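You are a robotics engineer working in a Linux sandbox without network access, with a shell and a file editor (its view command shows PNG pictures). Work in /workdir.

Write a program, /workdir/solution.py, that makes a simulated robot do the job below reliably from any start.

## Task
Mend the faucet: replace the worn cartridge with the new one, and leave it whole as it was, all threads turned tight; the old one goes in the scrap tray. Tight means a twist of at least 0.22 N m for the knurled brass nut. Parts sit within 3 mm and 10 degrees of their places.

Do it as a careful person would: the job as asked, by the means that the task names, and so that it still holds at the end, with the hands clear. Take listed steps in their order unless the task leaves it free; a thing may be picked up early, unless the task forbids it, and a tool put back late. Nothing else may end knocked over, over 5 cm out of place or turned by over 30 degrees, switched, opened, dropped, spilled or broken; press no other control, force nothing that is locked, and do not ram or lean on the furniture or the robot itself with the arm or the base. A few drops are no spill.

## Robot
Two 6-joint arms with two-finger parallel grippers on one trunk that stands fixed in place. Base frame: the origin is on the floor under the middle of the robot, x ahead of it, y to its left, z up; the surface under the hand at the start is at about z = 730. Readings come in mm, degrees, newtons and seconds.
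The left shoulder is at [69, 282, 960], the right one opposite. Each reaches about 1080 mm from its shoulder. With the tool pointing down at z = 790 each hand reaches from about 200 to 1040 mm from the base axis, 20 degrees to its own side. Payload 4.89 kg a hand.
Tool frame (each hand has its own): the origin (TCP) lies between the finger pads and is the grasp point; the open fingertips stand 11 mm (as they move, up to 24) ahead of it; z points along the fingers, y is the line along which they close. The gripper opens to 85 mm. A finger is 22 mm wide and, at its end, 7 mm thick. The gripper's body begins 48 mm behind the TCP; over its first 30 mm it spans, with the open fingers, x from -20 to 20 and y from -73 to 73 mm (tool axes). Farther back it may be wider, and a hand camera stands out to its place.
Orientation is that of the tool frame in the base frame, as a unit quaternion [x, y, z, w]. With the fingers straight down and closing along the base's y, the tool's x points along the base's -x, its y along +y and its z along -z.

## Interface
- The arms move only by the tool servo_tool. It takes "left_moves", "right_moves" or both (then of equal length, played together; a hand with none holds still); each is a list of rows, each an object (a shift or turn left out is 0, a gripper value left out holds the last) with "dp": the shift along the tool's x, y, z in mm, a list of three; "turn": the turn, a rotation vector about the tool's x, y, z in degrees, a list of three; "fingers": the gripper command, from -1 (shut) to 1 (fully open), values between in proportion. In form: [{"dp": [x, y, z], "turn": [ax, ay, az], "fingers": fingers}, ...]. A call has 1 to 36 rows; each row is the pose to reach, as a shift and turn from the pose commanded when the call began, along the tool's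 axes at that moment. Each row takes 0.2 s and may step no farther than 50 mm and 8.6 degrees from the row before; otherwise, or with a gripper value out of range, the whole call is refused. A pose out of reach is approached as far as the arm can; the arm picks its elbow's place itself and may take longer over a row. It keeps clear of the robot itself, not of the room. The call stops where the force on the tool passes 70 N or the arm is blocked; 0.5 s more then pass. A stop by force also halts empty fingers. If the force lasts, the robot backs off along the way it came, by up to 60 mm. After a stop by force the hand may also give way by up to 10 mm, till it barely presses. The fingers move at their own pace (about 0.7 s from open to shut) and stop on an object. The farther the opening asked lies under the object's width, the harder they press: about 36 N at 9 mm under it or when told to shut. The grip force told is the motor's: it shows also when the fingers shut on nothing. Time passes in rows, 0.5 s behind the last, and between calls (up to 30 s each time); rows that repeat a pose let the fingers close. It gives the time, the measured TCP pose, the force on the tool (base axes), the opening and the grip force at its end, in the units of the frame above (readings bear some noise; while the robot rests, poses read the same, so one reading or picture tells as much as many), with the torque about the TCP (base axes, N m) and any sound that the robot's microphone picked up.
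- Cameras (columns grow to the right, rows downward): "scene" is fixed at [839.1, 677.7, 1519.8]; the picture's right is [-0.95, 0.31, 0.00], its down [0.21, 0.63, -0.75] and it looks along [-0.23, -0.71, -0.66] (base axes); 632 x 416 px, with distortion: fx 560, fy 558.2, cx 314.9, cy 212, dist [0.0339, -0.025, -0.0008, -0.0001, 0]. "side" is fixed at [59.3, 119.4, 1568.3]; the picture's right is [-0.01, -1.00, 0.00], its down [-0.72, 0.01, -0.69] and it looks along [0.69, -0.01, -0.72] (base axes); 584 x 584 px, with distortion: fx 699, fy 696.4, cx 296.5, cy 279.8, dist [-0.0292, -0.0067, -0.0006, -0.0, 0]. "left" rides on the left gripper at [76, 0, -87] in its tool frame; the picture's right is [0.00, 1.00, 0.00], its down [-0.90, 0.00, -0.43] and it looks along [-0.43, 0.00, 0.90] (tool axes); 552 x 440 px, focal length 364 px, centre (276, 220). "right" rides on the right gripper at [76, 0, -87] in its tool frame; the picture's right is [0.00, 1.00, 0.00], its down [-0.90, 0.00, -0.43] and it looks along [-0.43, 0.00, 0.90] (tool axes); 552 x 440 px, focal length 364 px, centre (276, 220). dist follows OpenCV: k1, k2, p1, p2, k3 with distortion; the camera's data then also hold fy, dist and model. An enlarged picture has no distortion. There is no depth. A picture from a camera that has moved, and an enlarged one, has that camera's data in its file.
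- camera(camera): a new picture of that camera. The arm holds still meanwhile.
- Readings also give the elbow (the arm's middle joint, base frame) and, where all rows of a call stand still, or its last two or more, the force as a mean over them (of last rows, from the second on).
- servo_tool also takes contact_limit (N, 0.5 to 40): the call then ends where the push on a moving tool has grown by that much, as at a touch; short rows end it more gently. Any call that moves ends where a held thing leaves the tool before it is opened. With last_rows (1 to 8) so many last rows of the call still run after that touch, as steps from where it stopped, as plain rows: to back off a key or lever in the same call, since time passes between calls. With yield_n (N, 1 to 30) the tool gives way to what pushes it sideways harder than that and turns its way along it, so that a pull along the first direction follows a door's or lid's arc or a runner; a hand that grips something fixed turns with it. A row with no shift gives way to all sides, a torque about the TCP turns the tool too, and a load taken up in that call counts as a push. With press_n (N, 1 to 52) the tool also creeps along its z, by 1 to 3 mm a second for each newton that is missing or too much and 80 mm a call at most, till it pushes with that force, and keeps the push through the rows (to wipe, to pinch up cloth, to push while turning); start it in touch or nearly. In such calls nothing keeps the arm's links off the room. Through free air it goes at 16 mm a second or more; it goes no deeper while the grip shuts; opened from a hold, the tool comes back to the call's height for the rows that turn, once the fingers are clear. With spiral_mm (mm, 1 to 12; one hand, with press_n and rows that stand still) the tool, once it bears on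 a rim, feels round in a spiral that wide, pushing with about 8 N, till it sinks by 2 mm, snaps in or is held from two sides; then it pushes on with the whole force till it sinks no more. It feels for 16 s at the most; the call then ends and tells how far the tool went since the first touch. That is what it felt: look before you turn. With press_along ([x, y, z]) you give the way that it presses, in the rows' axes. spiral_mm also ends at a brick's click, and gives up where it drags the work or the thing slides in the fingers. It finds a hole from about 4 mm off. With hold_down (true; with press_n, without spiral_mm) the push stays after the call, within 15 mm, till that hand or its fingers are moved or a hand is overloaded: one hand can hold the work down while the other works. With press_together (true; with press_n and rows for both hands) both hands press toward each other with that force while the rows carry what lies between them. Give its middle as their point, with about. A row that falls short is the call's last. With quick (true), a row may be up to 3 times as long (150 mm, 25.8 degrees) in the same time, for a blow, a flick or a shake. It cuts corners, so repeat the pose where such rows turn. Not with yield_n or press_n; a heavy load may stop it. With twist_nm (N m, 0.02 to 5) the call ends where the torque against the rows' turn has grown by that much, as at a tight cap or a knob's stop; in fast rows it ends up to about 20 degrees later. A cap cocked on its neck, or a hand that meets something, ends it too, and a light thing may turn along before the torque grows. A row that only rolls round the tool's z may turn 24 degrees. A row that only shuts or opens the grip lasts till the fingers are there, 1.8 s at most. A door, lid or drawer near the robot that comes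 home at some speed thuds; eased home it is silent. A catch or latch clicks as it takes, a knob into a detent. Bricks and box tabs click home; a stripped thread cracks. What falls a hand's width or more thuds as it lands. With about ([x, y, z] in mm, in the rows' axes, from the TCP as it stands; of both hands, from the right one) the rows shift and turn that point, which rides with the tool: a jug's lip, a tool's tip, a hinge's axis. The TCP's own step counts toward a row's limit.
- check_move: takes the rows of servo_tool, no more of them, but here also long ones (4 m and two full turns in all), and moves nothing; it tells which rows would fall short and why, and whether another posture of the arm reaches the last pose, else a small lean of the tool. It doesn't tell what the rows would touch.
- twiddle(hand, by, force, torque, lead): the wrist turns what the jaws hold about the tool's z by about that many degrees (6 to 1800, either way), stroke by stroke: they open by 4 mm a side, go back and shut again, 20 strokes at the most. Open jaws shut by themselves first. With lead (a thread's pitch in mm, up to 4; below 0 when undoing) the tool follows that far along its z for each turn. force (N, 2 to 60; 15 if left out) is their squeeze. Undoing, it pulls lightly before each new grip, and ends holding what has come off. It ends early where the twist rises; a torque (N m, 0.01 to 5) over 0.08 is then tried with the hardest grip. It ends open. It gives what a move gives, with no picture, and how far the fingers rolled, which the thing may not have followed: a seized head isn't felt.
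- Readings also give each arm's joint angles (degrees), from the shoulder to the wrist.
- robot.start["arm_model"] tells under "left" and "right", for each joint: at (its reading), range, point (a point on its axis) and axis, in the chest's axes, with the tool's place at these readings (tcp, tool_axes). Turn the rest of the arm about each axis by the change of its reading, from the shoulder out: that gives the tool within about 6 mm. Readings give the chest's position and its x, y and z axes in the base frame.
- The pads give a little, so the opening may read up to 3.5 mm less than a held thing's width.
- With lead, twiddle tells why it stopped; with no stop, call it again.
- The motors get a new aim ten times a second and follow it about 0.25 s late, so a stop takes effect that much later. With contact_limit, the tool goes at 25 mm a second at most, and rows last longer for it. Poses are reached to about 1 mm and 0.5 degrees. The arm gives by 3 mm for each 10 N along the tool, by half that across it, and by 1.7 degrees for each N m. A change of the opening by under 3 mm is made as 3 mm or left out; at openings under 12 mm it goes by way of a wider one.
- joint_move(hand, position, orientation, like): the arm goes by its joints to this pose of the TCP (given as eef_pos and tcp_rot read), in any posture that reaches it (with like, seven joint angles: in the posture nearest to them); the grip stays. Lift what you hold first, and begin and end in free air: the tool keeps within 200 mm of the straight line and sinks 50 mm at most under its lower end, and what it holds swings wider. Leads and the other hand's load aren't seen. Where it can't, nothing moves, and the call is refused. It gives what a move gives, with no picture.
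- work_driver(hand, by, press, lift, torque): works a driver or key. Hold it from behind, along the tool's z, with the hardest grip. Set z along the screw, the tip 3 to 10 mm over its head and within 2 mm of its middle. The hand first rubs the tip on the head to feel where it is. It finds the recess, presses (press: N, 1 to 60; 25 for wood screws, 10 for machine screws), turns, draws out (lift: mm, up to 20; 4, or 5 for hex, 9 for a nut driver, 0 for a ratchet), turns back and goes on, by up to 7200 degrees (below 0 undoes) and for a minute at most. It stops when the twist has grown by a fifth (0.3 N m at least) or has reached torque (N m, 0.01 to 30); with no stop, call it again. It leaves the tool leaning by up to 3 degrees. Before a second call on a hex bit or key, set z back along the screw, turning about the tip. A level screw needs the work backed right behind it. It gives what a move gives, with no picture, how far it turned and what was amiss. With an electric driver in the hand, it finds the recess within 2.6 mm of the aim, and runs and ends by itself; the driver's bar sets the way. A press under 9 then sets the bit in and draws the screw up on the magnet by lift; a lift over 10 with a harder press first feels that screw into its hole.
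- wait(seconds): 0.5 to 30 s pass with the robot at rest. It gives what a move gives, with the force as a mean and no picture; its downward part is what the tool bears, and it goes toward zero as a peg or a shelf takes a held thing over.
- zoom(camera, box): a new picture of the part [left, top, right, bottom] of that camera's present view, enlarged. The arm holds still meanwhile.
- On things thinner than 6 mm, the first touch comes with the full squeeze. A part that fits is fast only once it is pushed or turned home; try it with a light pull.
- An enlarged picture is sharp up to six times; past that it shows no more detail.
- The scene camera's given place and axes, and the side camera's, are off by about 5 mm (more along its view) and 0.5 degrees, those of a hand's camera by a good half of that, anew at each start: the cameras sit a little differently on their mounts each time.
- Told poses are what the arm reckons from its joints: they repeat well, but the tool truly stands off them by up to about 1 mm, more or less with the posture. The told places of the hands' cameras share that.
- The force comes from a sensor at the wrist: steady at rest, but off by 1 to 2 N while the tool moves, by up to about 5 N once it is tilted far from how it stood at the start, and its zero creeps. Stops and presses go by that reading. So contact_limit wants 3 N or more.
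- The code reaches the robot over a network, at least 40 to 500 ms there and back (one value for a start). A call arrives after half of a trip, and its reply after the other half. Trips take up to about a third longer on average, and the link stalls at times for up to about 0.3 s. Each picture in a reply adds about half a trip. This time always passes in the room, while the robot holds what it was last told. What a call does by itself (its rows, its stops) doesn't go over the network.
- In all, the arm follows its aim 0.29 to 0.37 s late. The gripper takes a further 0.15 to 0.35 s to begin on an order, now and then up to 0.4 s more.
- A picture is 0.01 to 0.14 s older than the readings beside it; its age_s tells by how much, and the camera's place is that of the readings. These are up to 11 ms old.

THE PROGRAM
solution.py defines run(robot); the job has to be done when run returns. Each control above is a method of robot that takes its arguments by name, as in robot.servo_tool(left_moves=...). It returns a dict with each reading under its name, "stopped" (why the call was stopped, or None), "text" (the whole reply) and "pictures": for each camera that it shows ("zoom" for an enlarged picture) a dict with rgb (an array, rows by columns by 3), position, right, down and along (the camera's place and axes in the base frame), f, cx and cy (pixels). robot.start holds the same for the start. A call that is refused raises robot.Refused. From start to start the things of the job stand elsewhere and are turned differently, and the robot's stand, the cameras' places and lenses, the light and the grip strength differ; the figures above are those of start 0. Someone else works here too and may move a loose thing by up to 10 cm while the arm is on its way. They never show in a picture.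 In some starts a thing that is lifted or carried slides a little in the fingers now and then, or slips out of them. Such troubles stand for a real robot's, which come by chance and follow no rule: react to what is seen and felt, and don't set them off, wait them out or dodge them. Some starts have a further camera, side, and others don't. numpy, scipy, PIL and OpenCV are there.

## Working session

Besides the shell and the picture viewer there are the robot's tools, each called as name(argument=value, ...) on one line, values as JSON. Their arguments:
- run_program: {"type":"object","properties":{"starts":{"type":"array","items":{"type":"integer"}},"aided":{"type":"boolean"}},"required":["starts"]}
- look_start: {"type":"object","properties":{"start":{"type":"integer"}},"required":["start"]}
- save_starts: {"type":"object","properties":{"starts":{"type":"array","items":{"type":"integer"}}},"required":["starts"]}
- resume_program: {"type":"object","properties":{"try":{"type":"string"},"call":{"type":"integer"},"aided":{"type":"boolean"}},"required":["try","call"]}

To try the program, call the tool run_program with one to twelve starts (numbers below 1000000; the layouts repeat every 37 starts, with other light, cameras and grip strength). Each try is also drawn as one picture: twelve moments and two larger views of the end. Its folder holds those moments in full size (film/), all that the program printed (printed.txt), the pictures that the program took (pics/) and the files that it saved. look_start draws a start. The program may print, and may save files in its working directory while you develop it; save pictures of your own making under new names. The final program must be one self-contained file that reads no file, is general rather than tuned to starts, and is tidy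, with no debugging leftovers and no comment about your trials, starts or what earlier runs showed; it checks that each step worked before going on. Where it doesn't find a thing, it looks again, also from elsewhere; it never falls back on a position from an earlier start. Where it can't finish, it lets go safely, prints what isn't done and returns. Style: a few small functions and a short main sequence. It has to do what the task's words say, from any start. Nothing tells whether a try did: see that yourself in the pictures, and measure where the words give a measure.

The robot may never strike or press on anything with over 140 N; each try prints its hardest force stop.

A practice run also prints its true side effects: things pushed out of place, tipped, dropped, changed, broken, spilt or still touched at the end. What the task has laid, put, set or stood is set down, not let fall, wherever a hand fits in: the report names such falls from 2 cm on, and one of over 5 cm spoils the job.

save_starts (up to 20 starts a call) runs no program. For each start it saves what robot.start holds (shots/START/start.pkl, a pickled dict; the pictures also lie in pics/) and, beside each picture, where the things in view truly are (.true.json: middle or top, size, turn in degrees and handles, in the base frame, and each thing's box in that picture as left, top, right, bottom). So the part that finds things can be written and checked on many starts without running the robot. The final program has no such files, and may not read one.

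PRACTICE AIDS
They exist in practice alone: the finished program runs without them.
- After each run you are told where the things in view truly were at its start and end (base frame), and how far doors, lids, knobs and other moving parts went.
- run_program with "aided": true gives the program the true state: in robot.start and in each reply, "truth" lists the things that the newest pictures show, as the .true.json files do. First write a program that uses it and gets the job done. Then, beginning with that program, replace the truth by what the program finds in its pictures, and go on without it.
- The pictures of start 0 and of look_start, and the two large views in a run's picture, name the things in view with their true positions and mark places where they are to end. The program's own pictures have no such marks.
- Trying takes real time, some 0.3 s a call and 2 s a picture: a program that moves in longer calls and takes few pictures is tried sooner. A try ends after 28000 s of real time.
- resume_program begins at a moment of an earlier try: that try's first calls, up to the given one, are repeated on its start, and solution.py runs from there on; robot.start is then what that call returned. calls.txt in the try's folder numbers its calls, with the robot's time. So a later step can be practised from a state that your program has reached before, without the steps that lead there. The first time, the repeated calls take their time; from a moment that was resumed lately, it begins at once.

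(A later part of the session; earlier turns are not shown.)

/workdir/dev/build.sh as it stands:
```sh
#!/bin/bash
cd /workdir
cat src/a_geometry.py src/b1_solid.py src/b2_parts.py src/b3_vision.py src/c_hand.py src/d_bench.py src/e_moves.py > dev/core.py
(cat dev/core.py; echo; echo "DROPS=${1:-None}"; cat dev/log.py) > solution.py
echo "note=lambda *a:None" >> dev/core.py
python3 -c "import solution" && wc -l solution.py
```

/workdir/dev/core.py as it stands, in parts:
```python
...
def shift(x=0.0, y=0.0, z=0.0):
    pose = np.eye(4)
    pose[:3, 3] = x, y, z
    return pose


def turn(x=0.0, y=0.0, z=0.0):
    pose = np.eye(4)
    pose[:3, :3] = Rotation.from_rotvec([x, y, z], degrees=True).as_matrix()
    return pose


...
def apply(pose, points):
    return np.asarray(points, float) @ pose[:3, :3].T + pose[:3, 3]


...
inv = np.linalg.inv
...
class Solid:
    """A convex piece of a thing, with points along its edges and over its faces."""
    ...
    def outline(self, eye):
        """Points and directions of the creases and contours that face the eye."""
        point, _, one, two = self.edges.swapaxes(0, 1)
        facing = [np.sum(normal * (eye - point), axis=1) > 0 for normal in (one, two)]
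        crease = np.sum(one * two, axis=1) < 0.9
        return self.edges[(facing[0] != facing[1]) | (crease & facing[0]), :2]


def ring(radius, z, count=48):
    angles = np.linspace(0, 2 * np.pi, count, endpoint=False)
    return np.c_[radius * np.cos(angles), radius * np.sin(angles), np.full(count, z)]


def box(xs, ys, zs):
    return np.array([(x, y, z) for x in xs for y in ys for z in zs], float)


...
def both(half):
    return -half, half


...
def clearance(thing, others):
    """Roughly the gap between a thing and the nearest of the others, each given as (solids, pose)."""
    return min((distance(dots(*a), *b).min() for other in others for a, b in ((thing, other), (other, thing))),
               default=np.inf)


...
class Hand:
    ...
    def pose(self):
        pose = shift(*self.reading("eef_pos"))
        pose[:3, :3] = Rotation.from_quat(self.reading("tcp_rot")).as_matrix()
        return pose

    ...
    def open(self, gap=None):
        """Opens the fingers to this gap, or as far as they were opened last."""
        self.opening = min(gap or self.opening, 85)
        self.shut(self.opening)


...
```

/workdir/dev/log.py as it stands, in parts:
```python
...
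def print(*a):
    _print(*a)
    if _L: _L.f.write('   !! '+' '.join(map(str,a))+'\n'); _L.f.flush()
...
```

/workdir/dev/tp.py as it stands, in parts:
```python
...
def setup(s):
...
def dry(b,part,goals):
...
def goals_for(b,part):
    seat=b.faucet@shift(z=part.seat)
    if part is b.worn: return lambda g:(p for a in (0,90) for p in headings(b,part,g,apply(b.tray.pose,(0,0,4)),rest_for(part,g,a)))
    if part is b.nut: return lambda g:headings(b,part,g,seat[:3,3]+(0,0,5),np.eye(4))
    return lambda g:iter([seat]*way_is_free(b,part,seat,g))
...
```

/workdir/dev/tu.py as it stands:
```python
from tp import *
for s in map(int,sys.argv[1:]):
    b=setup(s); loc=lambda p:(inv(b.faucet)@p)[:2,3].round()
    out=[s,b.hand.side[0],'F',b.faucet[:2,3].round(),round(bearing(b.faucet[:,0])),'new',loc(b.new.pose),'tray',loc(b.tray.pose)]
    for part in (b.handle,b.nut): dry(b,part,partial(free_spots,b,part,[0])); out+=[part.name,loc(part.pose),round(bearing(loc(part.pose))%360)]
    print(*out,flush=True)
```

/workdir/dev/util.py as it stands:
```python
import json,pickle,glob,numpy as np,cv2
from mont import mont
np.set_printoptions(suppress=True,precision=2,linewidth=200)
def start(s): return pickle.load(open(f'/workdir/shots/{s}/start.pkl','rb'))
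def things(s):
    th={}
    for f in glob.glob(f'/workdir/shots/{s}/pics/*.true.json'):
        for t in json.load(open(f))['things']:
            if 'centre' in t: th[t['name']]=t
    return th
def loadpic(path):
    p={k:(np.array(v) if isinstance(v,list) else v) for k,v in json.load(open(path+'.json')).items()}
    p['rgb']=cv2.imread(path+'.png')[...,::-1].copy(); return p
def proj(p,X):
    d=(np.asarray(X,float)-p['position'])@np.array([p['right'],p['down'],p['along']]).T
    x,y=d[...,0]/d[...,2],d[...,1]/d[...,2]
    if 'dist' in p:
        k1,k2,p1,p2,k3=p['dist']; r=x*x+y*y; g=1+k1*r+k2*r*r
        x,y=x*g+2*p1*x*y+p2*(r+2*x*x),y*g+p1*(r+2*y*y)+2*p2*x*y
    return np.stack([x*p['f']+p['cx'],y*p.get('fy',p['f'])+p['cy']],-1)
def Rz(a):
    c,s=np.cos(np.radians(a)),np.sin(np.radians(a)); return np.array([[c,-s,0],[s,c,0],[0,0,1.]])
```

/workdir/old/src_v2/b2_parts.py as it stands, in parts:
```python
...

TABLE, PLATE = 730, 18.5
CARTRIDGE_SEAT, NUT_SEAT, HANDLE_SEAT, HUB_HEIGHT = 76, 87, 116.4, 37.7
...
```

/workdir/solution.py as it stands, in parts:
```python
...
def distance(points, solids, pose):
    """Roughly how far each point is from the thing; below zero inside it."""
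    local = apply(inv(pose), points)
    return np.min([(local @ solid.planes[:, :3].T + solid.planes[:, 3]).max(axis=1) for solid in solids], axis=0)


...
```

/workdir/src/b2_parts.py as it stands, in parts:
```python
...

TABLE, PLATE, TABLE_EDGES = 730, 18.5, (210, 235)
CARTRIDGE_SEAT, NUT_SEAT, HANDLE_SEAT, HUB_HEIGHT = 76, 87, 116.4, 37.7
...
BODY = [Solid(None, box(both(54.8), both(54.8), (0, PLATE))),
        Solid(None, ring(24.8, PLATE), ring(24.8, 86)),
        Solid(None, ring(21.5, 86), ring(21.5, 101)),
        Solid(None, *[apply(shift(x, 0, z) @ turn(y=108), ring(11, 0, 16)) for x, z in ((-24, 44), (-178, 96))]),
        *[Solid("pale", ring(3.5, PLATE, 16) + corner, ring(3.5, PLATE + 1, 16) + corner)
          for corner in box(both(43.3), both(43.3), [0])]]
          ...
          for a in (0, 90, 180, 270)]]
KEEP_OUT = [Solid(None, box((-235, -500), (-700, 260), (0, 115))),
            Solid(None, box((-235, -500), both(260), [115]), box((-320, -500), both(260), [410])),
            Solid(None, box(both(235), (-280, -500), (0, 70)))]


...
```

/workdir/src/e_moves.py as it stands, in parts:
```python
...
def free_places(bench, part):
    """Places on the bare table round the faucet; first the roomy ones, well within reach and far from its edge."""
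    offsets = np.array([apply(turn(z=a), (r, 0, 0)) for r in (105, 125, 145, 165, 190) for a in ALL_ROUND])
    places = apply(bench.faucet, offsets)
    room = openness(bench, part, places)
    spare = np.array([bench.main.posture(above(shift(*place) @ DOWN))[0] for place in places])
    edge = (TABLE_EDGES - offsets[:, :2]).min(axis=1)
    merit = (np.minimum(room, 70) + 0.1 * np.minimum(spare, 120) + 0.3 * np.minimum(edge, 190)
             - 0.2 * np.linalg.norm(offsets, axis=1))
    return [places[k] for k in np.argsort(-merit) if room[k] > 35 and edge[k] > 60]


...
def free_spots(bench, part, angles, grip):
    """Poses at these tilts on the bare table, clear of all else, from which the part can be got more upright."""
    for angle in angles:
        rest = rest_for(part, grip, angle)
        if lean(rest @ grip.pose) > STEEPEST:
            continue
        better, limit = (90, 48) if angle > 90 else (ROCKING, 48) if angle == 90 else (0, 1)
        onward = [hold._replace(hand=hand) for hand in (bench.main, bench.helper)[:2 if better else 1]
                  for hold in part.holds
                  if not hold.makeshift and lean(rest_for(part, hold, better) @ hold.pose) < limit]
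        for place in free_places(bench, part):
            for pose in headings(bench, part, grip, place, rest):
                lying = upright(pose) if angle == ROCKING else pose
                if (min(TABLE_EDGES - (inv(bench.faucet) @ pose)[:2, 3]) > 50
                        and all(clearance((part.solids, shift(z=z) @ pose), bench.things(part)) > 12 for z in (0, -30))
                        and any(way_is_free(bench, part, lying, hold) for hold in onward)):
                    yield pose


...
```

View /workdir/dev/m1.png

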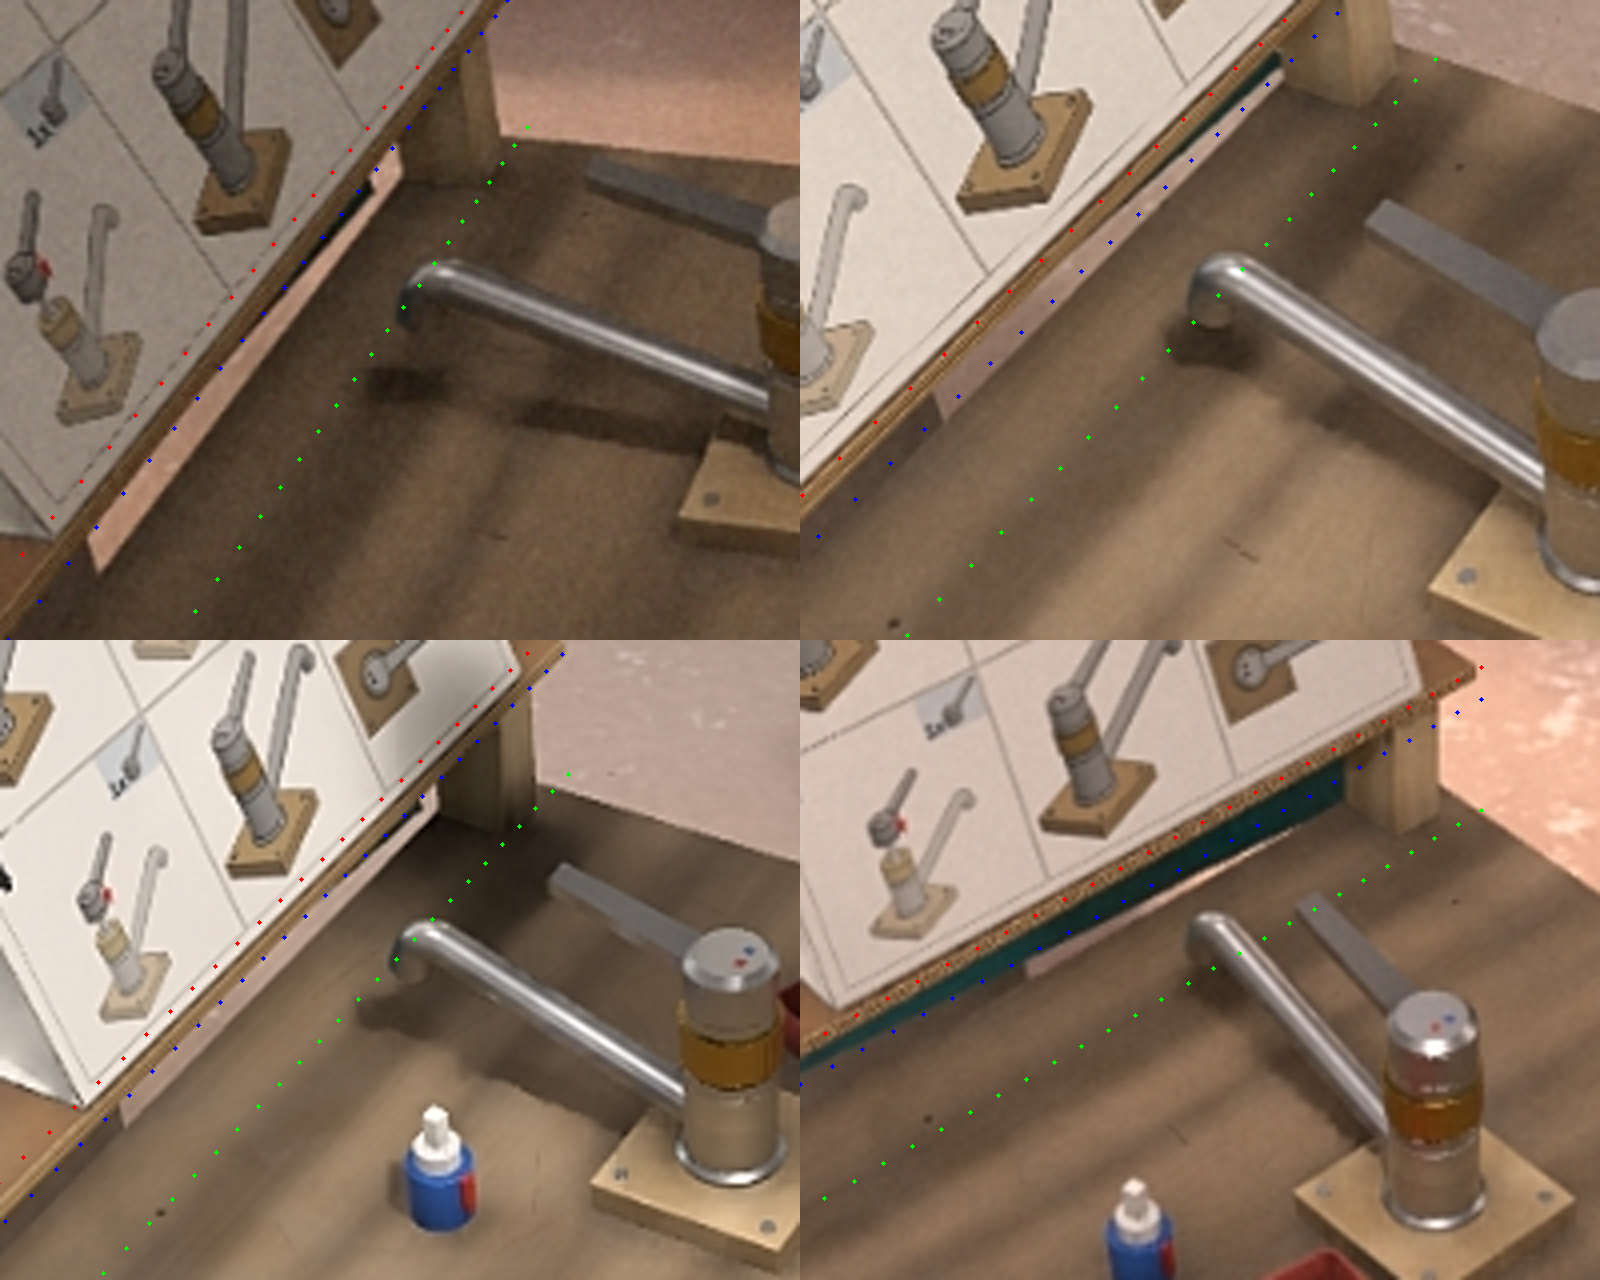

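```bash
cd /workdir; python3 - <<'E'
def edit(p,*pairs):
    s=open(p).read()
    for a,b in pairs:
        assert s.count(a)==1,(p,a); s=s.replace(a,b)
    open(p,'w').write(s)
edit('src/b2_parts.py',('''KEEP_OUT = [Solid(None, box((-235, -500), (-700, 260), (0, 115))),
            Solid(None, box((-235, -500), both(260), [115]), box((-320, -500), both(260), [410])),
            Solid(None, box(both(235), (-280, -500), (0, 70)))]
''','''SHELF = [Solid(None, box((-240, -500), (-700, 260), (98, 115))), Solid(None, box((-255, -315), (205, 255), (0, 98)))]
LEAFLET = Solid(None, box((-240, -500), both(260), [115]), box((-320, -500), both(260), [410]))
BREAKERS = Solid(None, box((-135, 235), (-285, -500), (0, 70)))
SPOUT_TIP = Solid(None, ring(11, 104, 16) + (-178, 0, 0), ring(11, 68, 16) + (-183, 0, 0))
KEEP_OUT = [*SHELF, LEAFLET, BREAKERS, SPOUT_TIP]
'''))
E
dev/build.sh; cp old/solution_v4_final.py solution.py; cd dev; cat > ov.py <<'E'
from util import *
from core import *
ims=[]
for s,cam in ((12,'scene'),(0,'scene'),(17,'scene'),(5,'scene')):
    S=start(s); T=things(s)
    p=S['pictures'][cam]; n=T['knurled brass nut']; F=shift(*n['centre'][:2],730)@turn(z=n['yaw']-90)
    c=proj(p,apply(F,(-200,0,60))); k=4; x0,y0=int(np.clip(c[0]-100,0,p['rgb'].shape[1]-200)),int(np.clip(c[1]-80,0,p['rgb'].shape[0]-160))
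    im=cv2.resize(p['rgb'][y0:y0+160,x0:x0+200,::-1],None,fx=k,fy=k,interpolation=cv2.INTER_CUBIC)
    eye=apply(inv(F),p['position'])
    P=[so.outline(eye)[::4,0] for so in KEEP_OUT+BODY[3:4]]+[box([-315],range(-300,250,10),[0])]
    for q in proj(p,apply(F,np.vstack(P))): cv2.circle(im,tuple(((q-.5-(x0,y0))*k).astype(int).tolist()),1,(0,255,0),-1)
    ims.append(im)
cv2.imwrite('m1.png',cv2.resize(np.vstack([np.hstack(ims[:2]),np.hstack(ims[2:])]),None,fx=.8,fy=.8,interpolation=cv2.INTER_AREA))
E
python3 ov.py
cat > tm.py <<'E'
# planner coverage for parts that were shifted by 6 to 10 cm
from tp import *
seed=int(sys.argv[1]); rng=np.random.default_rng(seed); names=sys.argv[3:] or ['nut','handle','new']; tally={}
for it in range(int(sys.argv[2])):
    s=(it//len(names)+seed*18)%36; b=setup(s); nm=names[it%len(names)]; part=getattr(b,nm)
    for p in (b.handle,b.nut): dry(b,p,partial(free_spots,b,p,[0]))
    b.worn.pose=b.tray.pose@shift(z=4)
    if nm in('nut','handle'): b.new.pose=b.faucet@shift(z=76)
    if nm=='handle': b.nut.pose=b.faucet@shift(z=87)
    P=part.pose
    while True:
        part.pose=shift(*apply(turn(z=rng.uniform(0,360)),(rng.uniform(60,100),0,0)))@P; xy=(inv(b.faucet)@part.pose)[:2,3]
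        if clearance((part.solids,part.pose),b.things(part))>3 and xy[0]<185 and xy[1]<210: break
    t0=time.time(); out=dry(b,part,goals_for(b,part)); ok=out[-1] not in('NONE','LOOP')
    tally.setdefault(nm,[]).append('fail' if not ok else 'push' if 'PUSH' in str(out) else 'help' if 'H' in str(out) else 'direct' if len(out)==1 else 'regrip')
    if not ok or 'PUSH' in str(out): print(s,nm,(inv(b.faucet)@P)[:2,3].round(),xy.round(),*out,f'{time.time()-t0:.0f}s',flush=True)
print({k:{x:v.count(x) for x in set(v)} for k,v in tally.items()})
E
(timeout 550 python3 tm.py 0 162 > f1.txt & timeout 550 python3 tm.py 1 162 > f2.txt; wait); cat f1.txt f2.txt | cut -c1-170
```

```text
1413 solution.py
0 nut [-143.  -82.] [-148.  -12.] PUSH[  0. -25.]/55 54/45/45>-126,73,t0 54/0/0>-0,0,t0 8s
3 nut [-143.  -83.] [-167.   -0.] PUSH[ 6. 24.]/40 54/25/25>-143,-83,t0 54/0/0>0,-0,t0 10s
11 handle [  79. -169.] [  19. -242.] PUSH[-35.  35.]/40 48/0/0>0,-0,t0 2s
23 handle [-89.  82.] [-123.   -0.] PUSH[  6. -24.]/40 PUSHH[-0. 25.]/40 PUSHH[  6. -24.]/55 PUSHH[-18.  18.]/40 PUSH[  0. -25.]/40 PUSH[-25.   0.]/0 PUSHH[-0. 50.]/55 LO
31 nut [-143.  -82.] [-237.  -50.] PUSHH[ 6. 24.]/40 PUSH[-0. 25.]/40 NONE 33s
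0 nut [-143.  -82.] [-175.  -17.] PUSH[18. 18.]/40 PUSH[  0. -50.]/55 54/0/0>-0,0,t0 15s
3 nut [-143.  -83.] [-124.    3.] PUSH[12. 22.]/40 54/25/25>-143,-83,t0 54/0/0>0,-0,t0 9s
4 new [ -28. -163.] [ -38. -227.] PUSH[-25.   0.]/55 PUSH[ -0. -25.]/55 NONE 5s
11 nut [-126.  -73.] [-161.    3.] PUSHH[  0. -50.]/55 54/25/25>-126,-73,t0 54/0/0>0,-0,t0 4s
{'nut': {'push': 5, 'regrip': 15, 'fail': 1, 'help': 1, 'direct': 32}, 'handle': {'push': 1, 'regrip': 4, 'fail': 1, 'help': 1, 'direct': 47}, 'new': {'direct': 28, 'regr
18 new [-103. -125.] [-176. -103.] PUSHH[-24.  -6.]/20 NONE 8s
25 nut [-126.  -72.] [-196.  -18.] NONE 17s
28 nut [-126.  -73.] [-153.  -11.] PUSH[  0. -25.]/40 54/45/45>73,126,t0 54/0/0>0,-0,t0 7s
31 nut [-143.  -82.] [-120.    8.] PUSH[-0. 25.]/40 54/25/25>-143,-82,t0 54/0/0>0,-0,t0 8s
8 nut [-143.  -83.] [-136.  -22.] PUSH[24.  6.]/20 54/25/25>-143,-83,t0 54/0/0>0,-0,t0 14s
25 nut [-126.  -72.] [-196.  -40.] PUSH[-22.  13.]/40 NONE 26s
30 nut [-126.   73.] [-202.   24.] PUSHH[-12. -22.]/55 NONE 18s
{'nut': {'regrip': 15, 'fail': 3, 'direct': 33, 'push': 3}, 'handle': {'regrip': 4, 'direct': 49, 'help': 1}, 'new': {'regrip': 21, 'fail': 1, 'direct': 32}}
```

View /workdir/dev/m1.png

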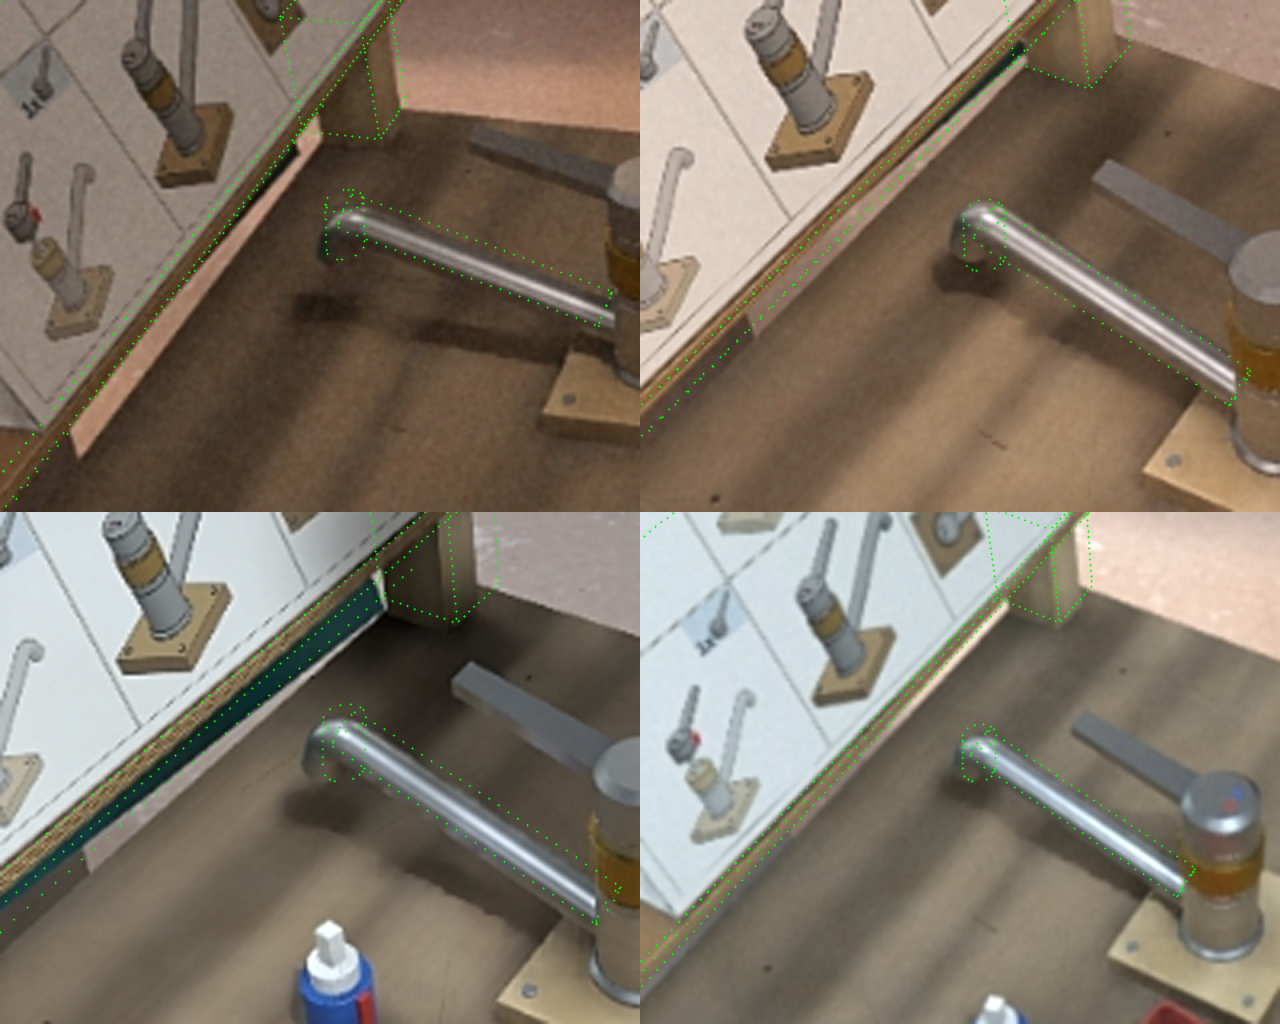

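```bash
cd /workdir; python3 - <<'E'
def edit(p,*pairs):
    s=open(p).read()
    for a,b in pairs:
        assert s.count(a)==1,(p,a); s=s.replace(a,b)
    open(p,'w').write(s)
edit('src/b2_parts.py',('ring(11, 104, 16) + (-178, 0, 0), ring(11, 68, 16) + (-183, 0, 0)','ring(11, 100, 16) + (-182, 0, 0), ring(11, 72, 16) + (-190, 0, 0)'),
('TABLE, PLATE, TABLE_EDGES = 730, 18.5, (210, 235)','TABLE, PLATE = 730, 18.5'),
('KEEP_OUT = [*SHELF, LEAFLET, BREAKERS, SPOUT_TIP]\n','KEEP_OUT = [*SHELF, LEAFLET, BREAKERS, SPOUT_TIP]\nBARE_TOP = Solid(None, box((-240, 210), (-285, 235), both(500)))\n'))
edit('src/e_moves.py',
('''    edge = (TABLE_EDGES - offsets[:, :2]).min(axis=1)
''','''    edge = -distance(places, [BARE_TOP], bench.faucet)
'''),
('''(min(TABLE_EDGES - (inv(bench.faucet) @ pose)[:2, 3]) > 50''','''(distance([pose[:3, 3]], [BARE_TOP], bench.faucet) < -50'''),
('''(np.minimum(room, 70) + 0.1 * np.minimum(spare, 120) + 0.3 * np.minimum(edge, 190)
             - 0.2 * np.linalg.norm(offsets, axis=1))''','''np.minimum(room, 70) + 0.1 * np.minimum(spare, 120) + 0.3 * edge - 0.1 * np.linalg.norm(offsets, axis=1)'''))
E
dev/build.sh; cp old/solution_v4_final.py solution.py; cd dev; python3 tu.py $(seq 0 35) | sed 's/F \[.*\] \(-\?[0-9]*\) new/new/'
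```

```text
1413 solution.py
0 l new [122.  -7.] tray [ 37. 170.] handle [  37. -135.] 285 nut [-126.   73.] 150
1 l new [-65. -89.] tray [-53. 154.] handle [  70. -121.] 300 nut [ 73. 126.] 60
2 l new [ 143. -147.] tray [ 35. 123.] handle [  38. -125.] 287 nut [-126.   72.] 150
3 l new [ -81. -181.] tray [-86. 142.] handle [  37. -135.] 285 nut [125.   0.] 0
4 l new [ -28. -163.] tray [  3. 159.] handle [158.  19.] 7 nut [-134.  134.] 135
5 r new [ -75. -143.] tray [  50. -137.] handle [ 38. 125.] 73 nut [126.  72.] 30
6 l new [  88. -149.] tray [-69. 152.] handle [  38. -125.] 287 nut [ 72. 126.] 60
7 l new [ -60. -206.] tray [-75. 161.] handle [  69. -131.] 298 nut [ 73. 126.] 60
8 l new [ 113. -204.] tray [ 61. 139.] handle [  37. -135.] 285 nut [-72. 126.] 120
9 l new [   1. -214.] tray [-76. 172.] handle [  69. -131.] 298 nut [ 73. 126.] 60
10 r new [  95. -101.] tray [100.  97.] handle [  37. -135.] 285 nut [-126.   72.] 150
11 l new [-38. -99.] tray [ 33. 182.] handle [ 109. -135.] 309 nut [125.   0.] 0
12 r new [ 112. -102.] tray [ 49. 146.] handle [  38. -125.] 287 nut [-126.   72.] 150
13 r new [ 35. -76.] tray [-55. 119.] handle [ 99. 152.] 57 nut [121.  32.] 15
14 l new [ -30. -175.] tray [-84. 133.] handle [  70. -121.] 300 nut [ 73. 126.] 60
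15 l new [ -43. -146.] tray [ 52. 156.] handle [  69. -131.] 298 nut [125.   0.] 0
16 r new [ 16. -89.] tray [ 10. 146.] handle [-89.  82.] 137 nut [125.   0.] 0
17 l new [-122.  -92.] tray [ 45. 138.] handle [  37. -135.] 285 nut [-126.   72.] 150
18 l new [-103. -125.] tray [-47. 165.] handle [  69. -131.] 298 nut [125.   0.] 0
19 r new [-152.  -87.] tray [-30. 142.] handle [  37. -115.] 288 nut [125.   0.] 0
20 r new [ 59. 113.] tray [-56. 129.] handle [  38. -125.] 287 nut [-126.  -72.] 210
21 l new [  39. -135.] tray [ 26. 166.] handle [158.  19.] 7 nut [-134.  134.] 135
22 l new [-38. -79.] tray [ 80. 142.] handle [  69. -111.] 302 nut [-72. 126.] 120
23 r new [-122.  -74.] tray [  50. -137.] handle [ 37. 115.] 72 nut [-126.   72.] 150
24 l new [122. -82.] tray [-92. 158.] handle [  37. -135.] 285 nut [ 73. 126.] 60
25 l new [ 155. -106.] tray [  50. -137.] handle [ 38. 125.] 73 nut [-126.   72.] 150
26 l new [-141. -149.] tray [ 55. 171.] handle [  37. -135.] 285 nut [-72. 126.] 120
27 l new [  75. -185.] tray [ 50. 173.] handle [  38. -125.] 287 nut [-126.   72.] 150
28 l new [  19. -228.] tray [-99. 150.] handle [  37. -135.] 285 nut [ 73. 126.] 60
29 l new [  -1. -110.] tray [ -2. 175.] handle [ 119. -133.] 312 nut [125.   0.] 0
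30 l new [   7. -167.] tray [ 61. 151.] handle [ -46. -152.] 253 nut [  27. -101.] 285
31 l new [ -57. -190.] tray [-78. 146.] handle [  37. -135.] 285 nut [ 73. 126.] 60
32 r new [ -9. -75.] tray [ 46. 137.] handle [ -40. -145.] 255 nut [  73. -126.] 300
33 l new [ -52. -107.] tray [-105.  110.] handle [ 59. -94.] 302 nut [ 73. 126.] 60
34 r new [-96. -76.] tray [-99. 161.] handle [  38. -125.] 287 nut [ 72. 126.] 60
35 l new [ -57. -184.] tray [ -3. 147.] handle [  69. -131.] 298 nut [125.   0.] 0
```

```bash
cd /workdir; python3 - <<'E'
def edit(p,*pairs):
    s=open(p).read()
    for a,b in pairs:
        assert s.count(a)==1,(p,a); s=s.replace(a,b)
    open(p,'w').write(s)
edit('src/e_moves.py',
('''    """Places on the bare table round the faucet; first the roomy ones, well within reach and far from its edge."""''',
'''    """Places on the table round the faucet; first the roomy ones well within reach, far from edges and the spout."""'''),
('''    merit = np.minimum(room, 70) + 0.1 * np.minimum(spare, 120) + 0.3 * edge - 0.1 * np.linalg.norm(offsets, axis=1)
''','''    spout = np.linalg.norm(offsets - (-170, 0, 0), axis=1)
    merit = (np.minimum(room, 70) + 0.1 * np.minimum(spare, 120) + 0.3 * edge + 0.3 * np.minimum(spout, 160)
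             - 0.1 * np.linalg.norm(offsets, axis=1))
'''))
E
dev/build.sh; cp old/solution_v4_final.py solution.py; cd dev; python3 tu.py $(seq 0 35) | sed 's/F \[.*\] \(-\?[0-9]*\) new.*handle/handle/' | paste - - ; (timeout 500 python3 tm.py 0 144 nut handle > f1.txt & timeout 500 python3 tm.py 1 144 nut > f2.txt; wait); cat f1.txt f2.txt | cut -c1-190
```

```text
1415 solution.py
0 l handle [  37. -135.] 285 nut [ 134. -134.] 315	1 l handle [  70. -121.] 300 nut [ 73. 126.] 60
2 l handle [  38. -125.] 287 nut [-134. -134.] 225	3 l handle [  37. -135.] 285 nut [125.   0.] 0
4 l handle [158.  19.] 7 nut [-134.  134.] 135	5 r handle [ 38. 125.] 73 nut [126.  72.] 30
6 l handle [  38. -125.] 287 nut [ 72. 126.] 60	7 l handle [  69. -131.] 298 nut [ 73. 126.] 60
8 l handle [  37. -135.] 285 nut [-72. 126.] 120	9 l handle [  69. -131.] 298 nut [ 73. 126.] 60
10 r handle [  37. -135.] 285 nut [-72. 126.] 120	11 l handle [ 109. -135.] 309 nut [125.   0.] 0
12 r handle [  38. -125.] 287 nut [125.   0.] 0	13 r handle [ 99. 152.] 57 nut [121.  32.] 15
14 l handle [  70. -121.] 300 nut [ 73. 126.] 60	15 l handle [  69. -131.] 298 nut [125.   0.] 0
16 r handle [ -46. -133.] 251 nut [125.   0.] 0	17 l handle [  37. -135.] 285 nut [125.   0.] 0
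18 l handle [  69. -131.] 298 nut [125.   0.] 0	19 r handle [  37. -115.] 288 nut [125.   0.] 0
20 r handle [  38. -125.] 287 nut [125.   0.] 0	21 l handle [158.  19.] 7 nut [-134.  134.] 135
22 l handle [  69. -111.] 302 nut [-72. 126.] 120	23 r handle [ 37. 115.] 72 nut [125.   0.] 0
24 l handle [  37. -135.] 285 nut [ 73. 126.] 60	25 l handle [ 38. 125.] 73 nut [125.   0.] 0
26 l handle [  37. -135.] 285 nut [-72. 126.] 120	27 l handle [  38. -125.] 287 nut [125.   0.] 0
28 l handle [  37. -135.] 285 nut [ 73. 126.] 60	29 l handle [ 119. -133.] 312 nut [125.   0.] 0
30 l handle [ -46. -152.] 253 nut [  27. -101.] 285	31 l handle [  37. -135.] 285 nut [ 73. 126.] 60
32 r handle [ -40. -145.] 255 nut [  73. -126.] 300	33 l handle [ 59. -94.] 302 nut [ 73. 126.] 60
34 r handle [  38. -125.] 287 nut [ 72. 126.] 60	35 l handle [  69. -131.] 298 nut [125.   0.] 0
{'nut': {'direct': 64, 'regrip': 8}, 'handle': {'help': 2, 'direct': 64, 'regrip': 6}}
{'nut': {'direct': 133, 'regrip': 11}}
```

```bash
cd /workdir; ls; ls src dev old; wc -l src/* solution.py; cat dev/build.sh; cat dev/final.py
```

```text
dev
old
pics
runs
shots
solution.py
src
start0
dev:
build.sh
colours.py
core.py
drops.py
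e1.py
e2.py
e3.py
e4.py
e5.py
e6.py
e7.py
f1.txt
f2.txt
f3.txt
fall.py
fall2.py
final.py
fitdim.py
fitdim2.py
grip.py
lib0.py
log.py
m1.png
m2.png
mont.py
o1.txt
o2.txt
ov.py
rect.py
rp.py
sh.py
summ.py
t10.py
t11.py
t12.py
t13.py
t14.py
t15.py
t16.py
t17.py
t18.py
t5.py
t6.py
t7.py
t8.py
t9.py
tf.py
tm.py
tp.py
tq.py
tr.py
tu.py
tv1.py
tv2.py
util.py

old:
solution_v4_final.py
src_v1
src_v2
src_v3
src_v4

src:
0_head.py
a_geometry.py
b1_solid.py
b2_parts.py
b3_vision.py
c_hand.py
d_bench.py
e_moves.py
     6 src/0_head.py
    81 src/a_geometry.py
    77 src/b1_solid.py
    57 src/b2_parts.py
   187 src/b3_vision.py
   157 src/c_hand.py
   350 src/d_bench.py
   430 src/e_moves.py
  1302 solution.py
  2647 total
#!/bin/bash
cd /workdir
cat src/a_geometry.py src/b1_solid.py src/b2_parts.py src/b3_vision.py src/c_hand.py src/d_bench.py src/e_moves.py > dev/core.py
(cat dev/core.py; echo; echo "DROPS=${1:-None}"; cat dev/log.py) > solution.py
echo "note=lambda *a:None" >> dev/core.py
python3 -c "import solution" && wc -l solution.py
import re,ast,sys
src=''.join(open('/workdir/src/'+n+'.py').read() for n in '0_head a_geometry b1_solid b2_parts b3_vision c_hand d_bench e_moves'.split())
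src=re.sub(r'(?m)^ *note\(.*\n','',src)
src=re.sub(r'(?m)^( +)result = (part\.seek\(.*\))\n +return result\n',r'\1return \2\n',src)
assert 'note(' not in src
tree=ast.parse(src)
names=[n.id for n in ast.walk(tree) if isinstance(n,ast.Name)]+[n.attr for n in ast.walk(tree) if isinstance(n,ast.Attribute)]
loads={n.id for n in ast.walk(tree) if isinstance(n,ast.Name) and isinstance(n.ctx,ast.Load)}|{n.attr for n in ast.walk(tree) if isinstance(n,ast.Attribute) and isinstance(n.ctx,ast.Load)}
for n in ast.walk(tree):
    if isinstance(n,(ast.FunctionDef,ast.ClassDef)) and n.name not in loads and n.name not in('run','__init__'): print('unused def',n.name)
    if isinstance(n,ast.alias) and (n.asname or n.name) not in loads: print('unused import',n.name)
    if isinstance(n,ast.Name) and isinstance(n.ctx,ast.Store) and n.id not in loads and n.id!='_': print('unused name',n.id,n.lineno)
    if isinstance(n,ast.Attribute) and isinstance(n.ctx,ast.Store) and n.attr not in loads: print('unused attr',n.attr,n.lineno)
    if isinstance(n,ast.FunctionDef):
        l={m.id for m in ast.walk(n) if isinstance(m,ast.Name) and isinstance(m.ctx,ast.Load)}
        for m in ast.walk(n):
            if isinstance(m,ast.Name) and isinstance(m.ctx,ast.Store) and m.id not in l and m.id!='_': print('unused local',n.name,m.id)
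        for a in n.args.args:
            if a.arg not in l and a.arg!='self': print('unused arg',n.name,a.arg)
L=src.split('\n'); print(len(L),'lines; over 125:',[i+1 for i,l in enumerate(L) if len(l)>125])
open(sys.argv[1] if len(sys.argv)>1 else '/workdir/solution.py','w').write(src)
```

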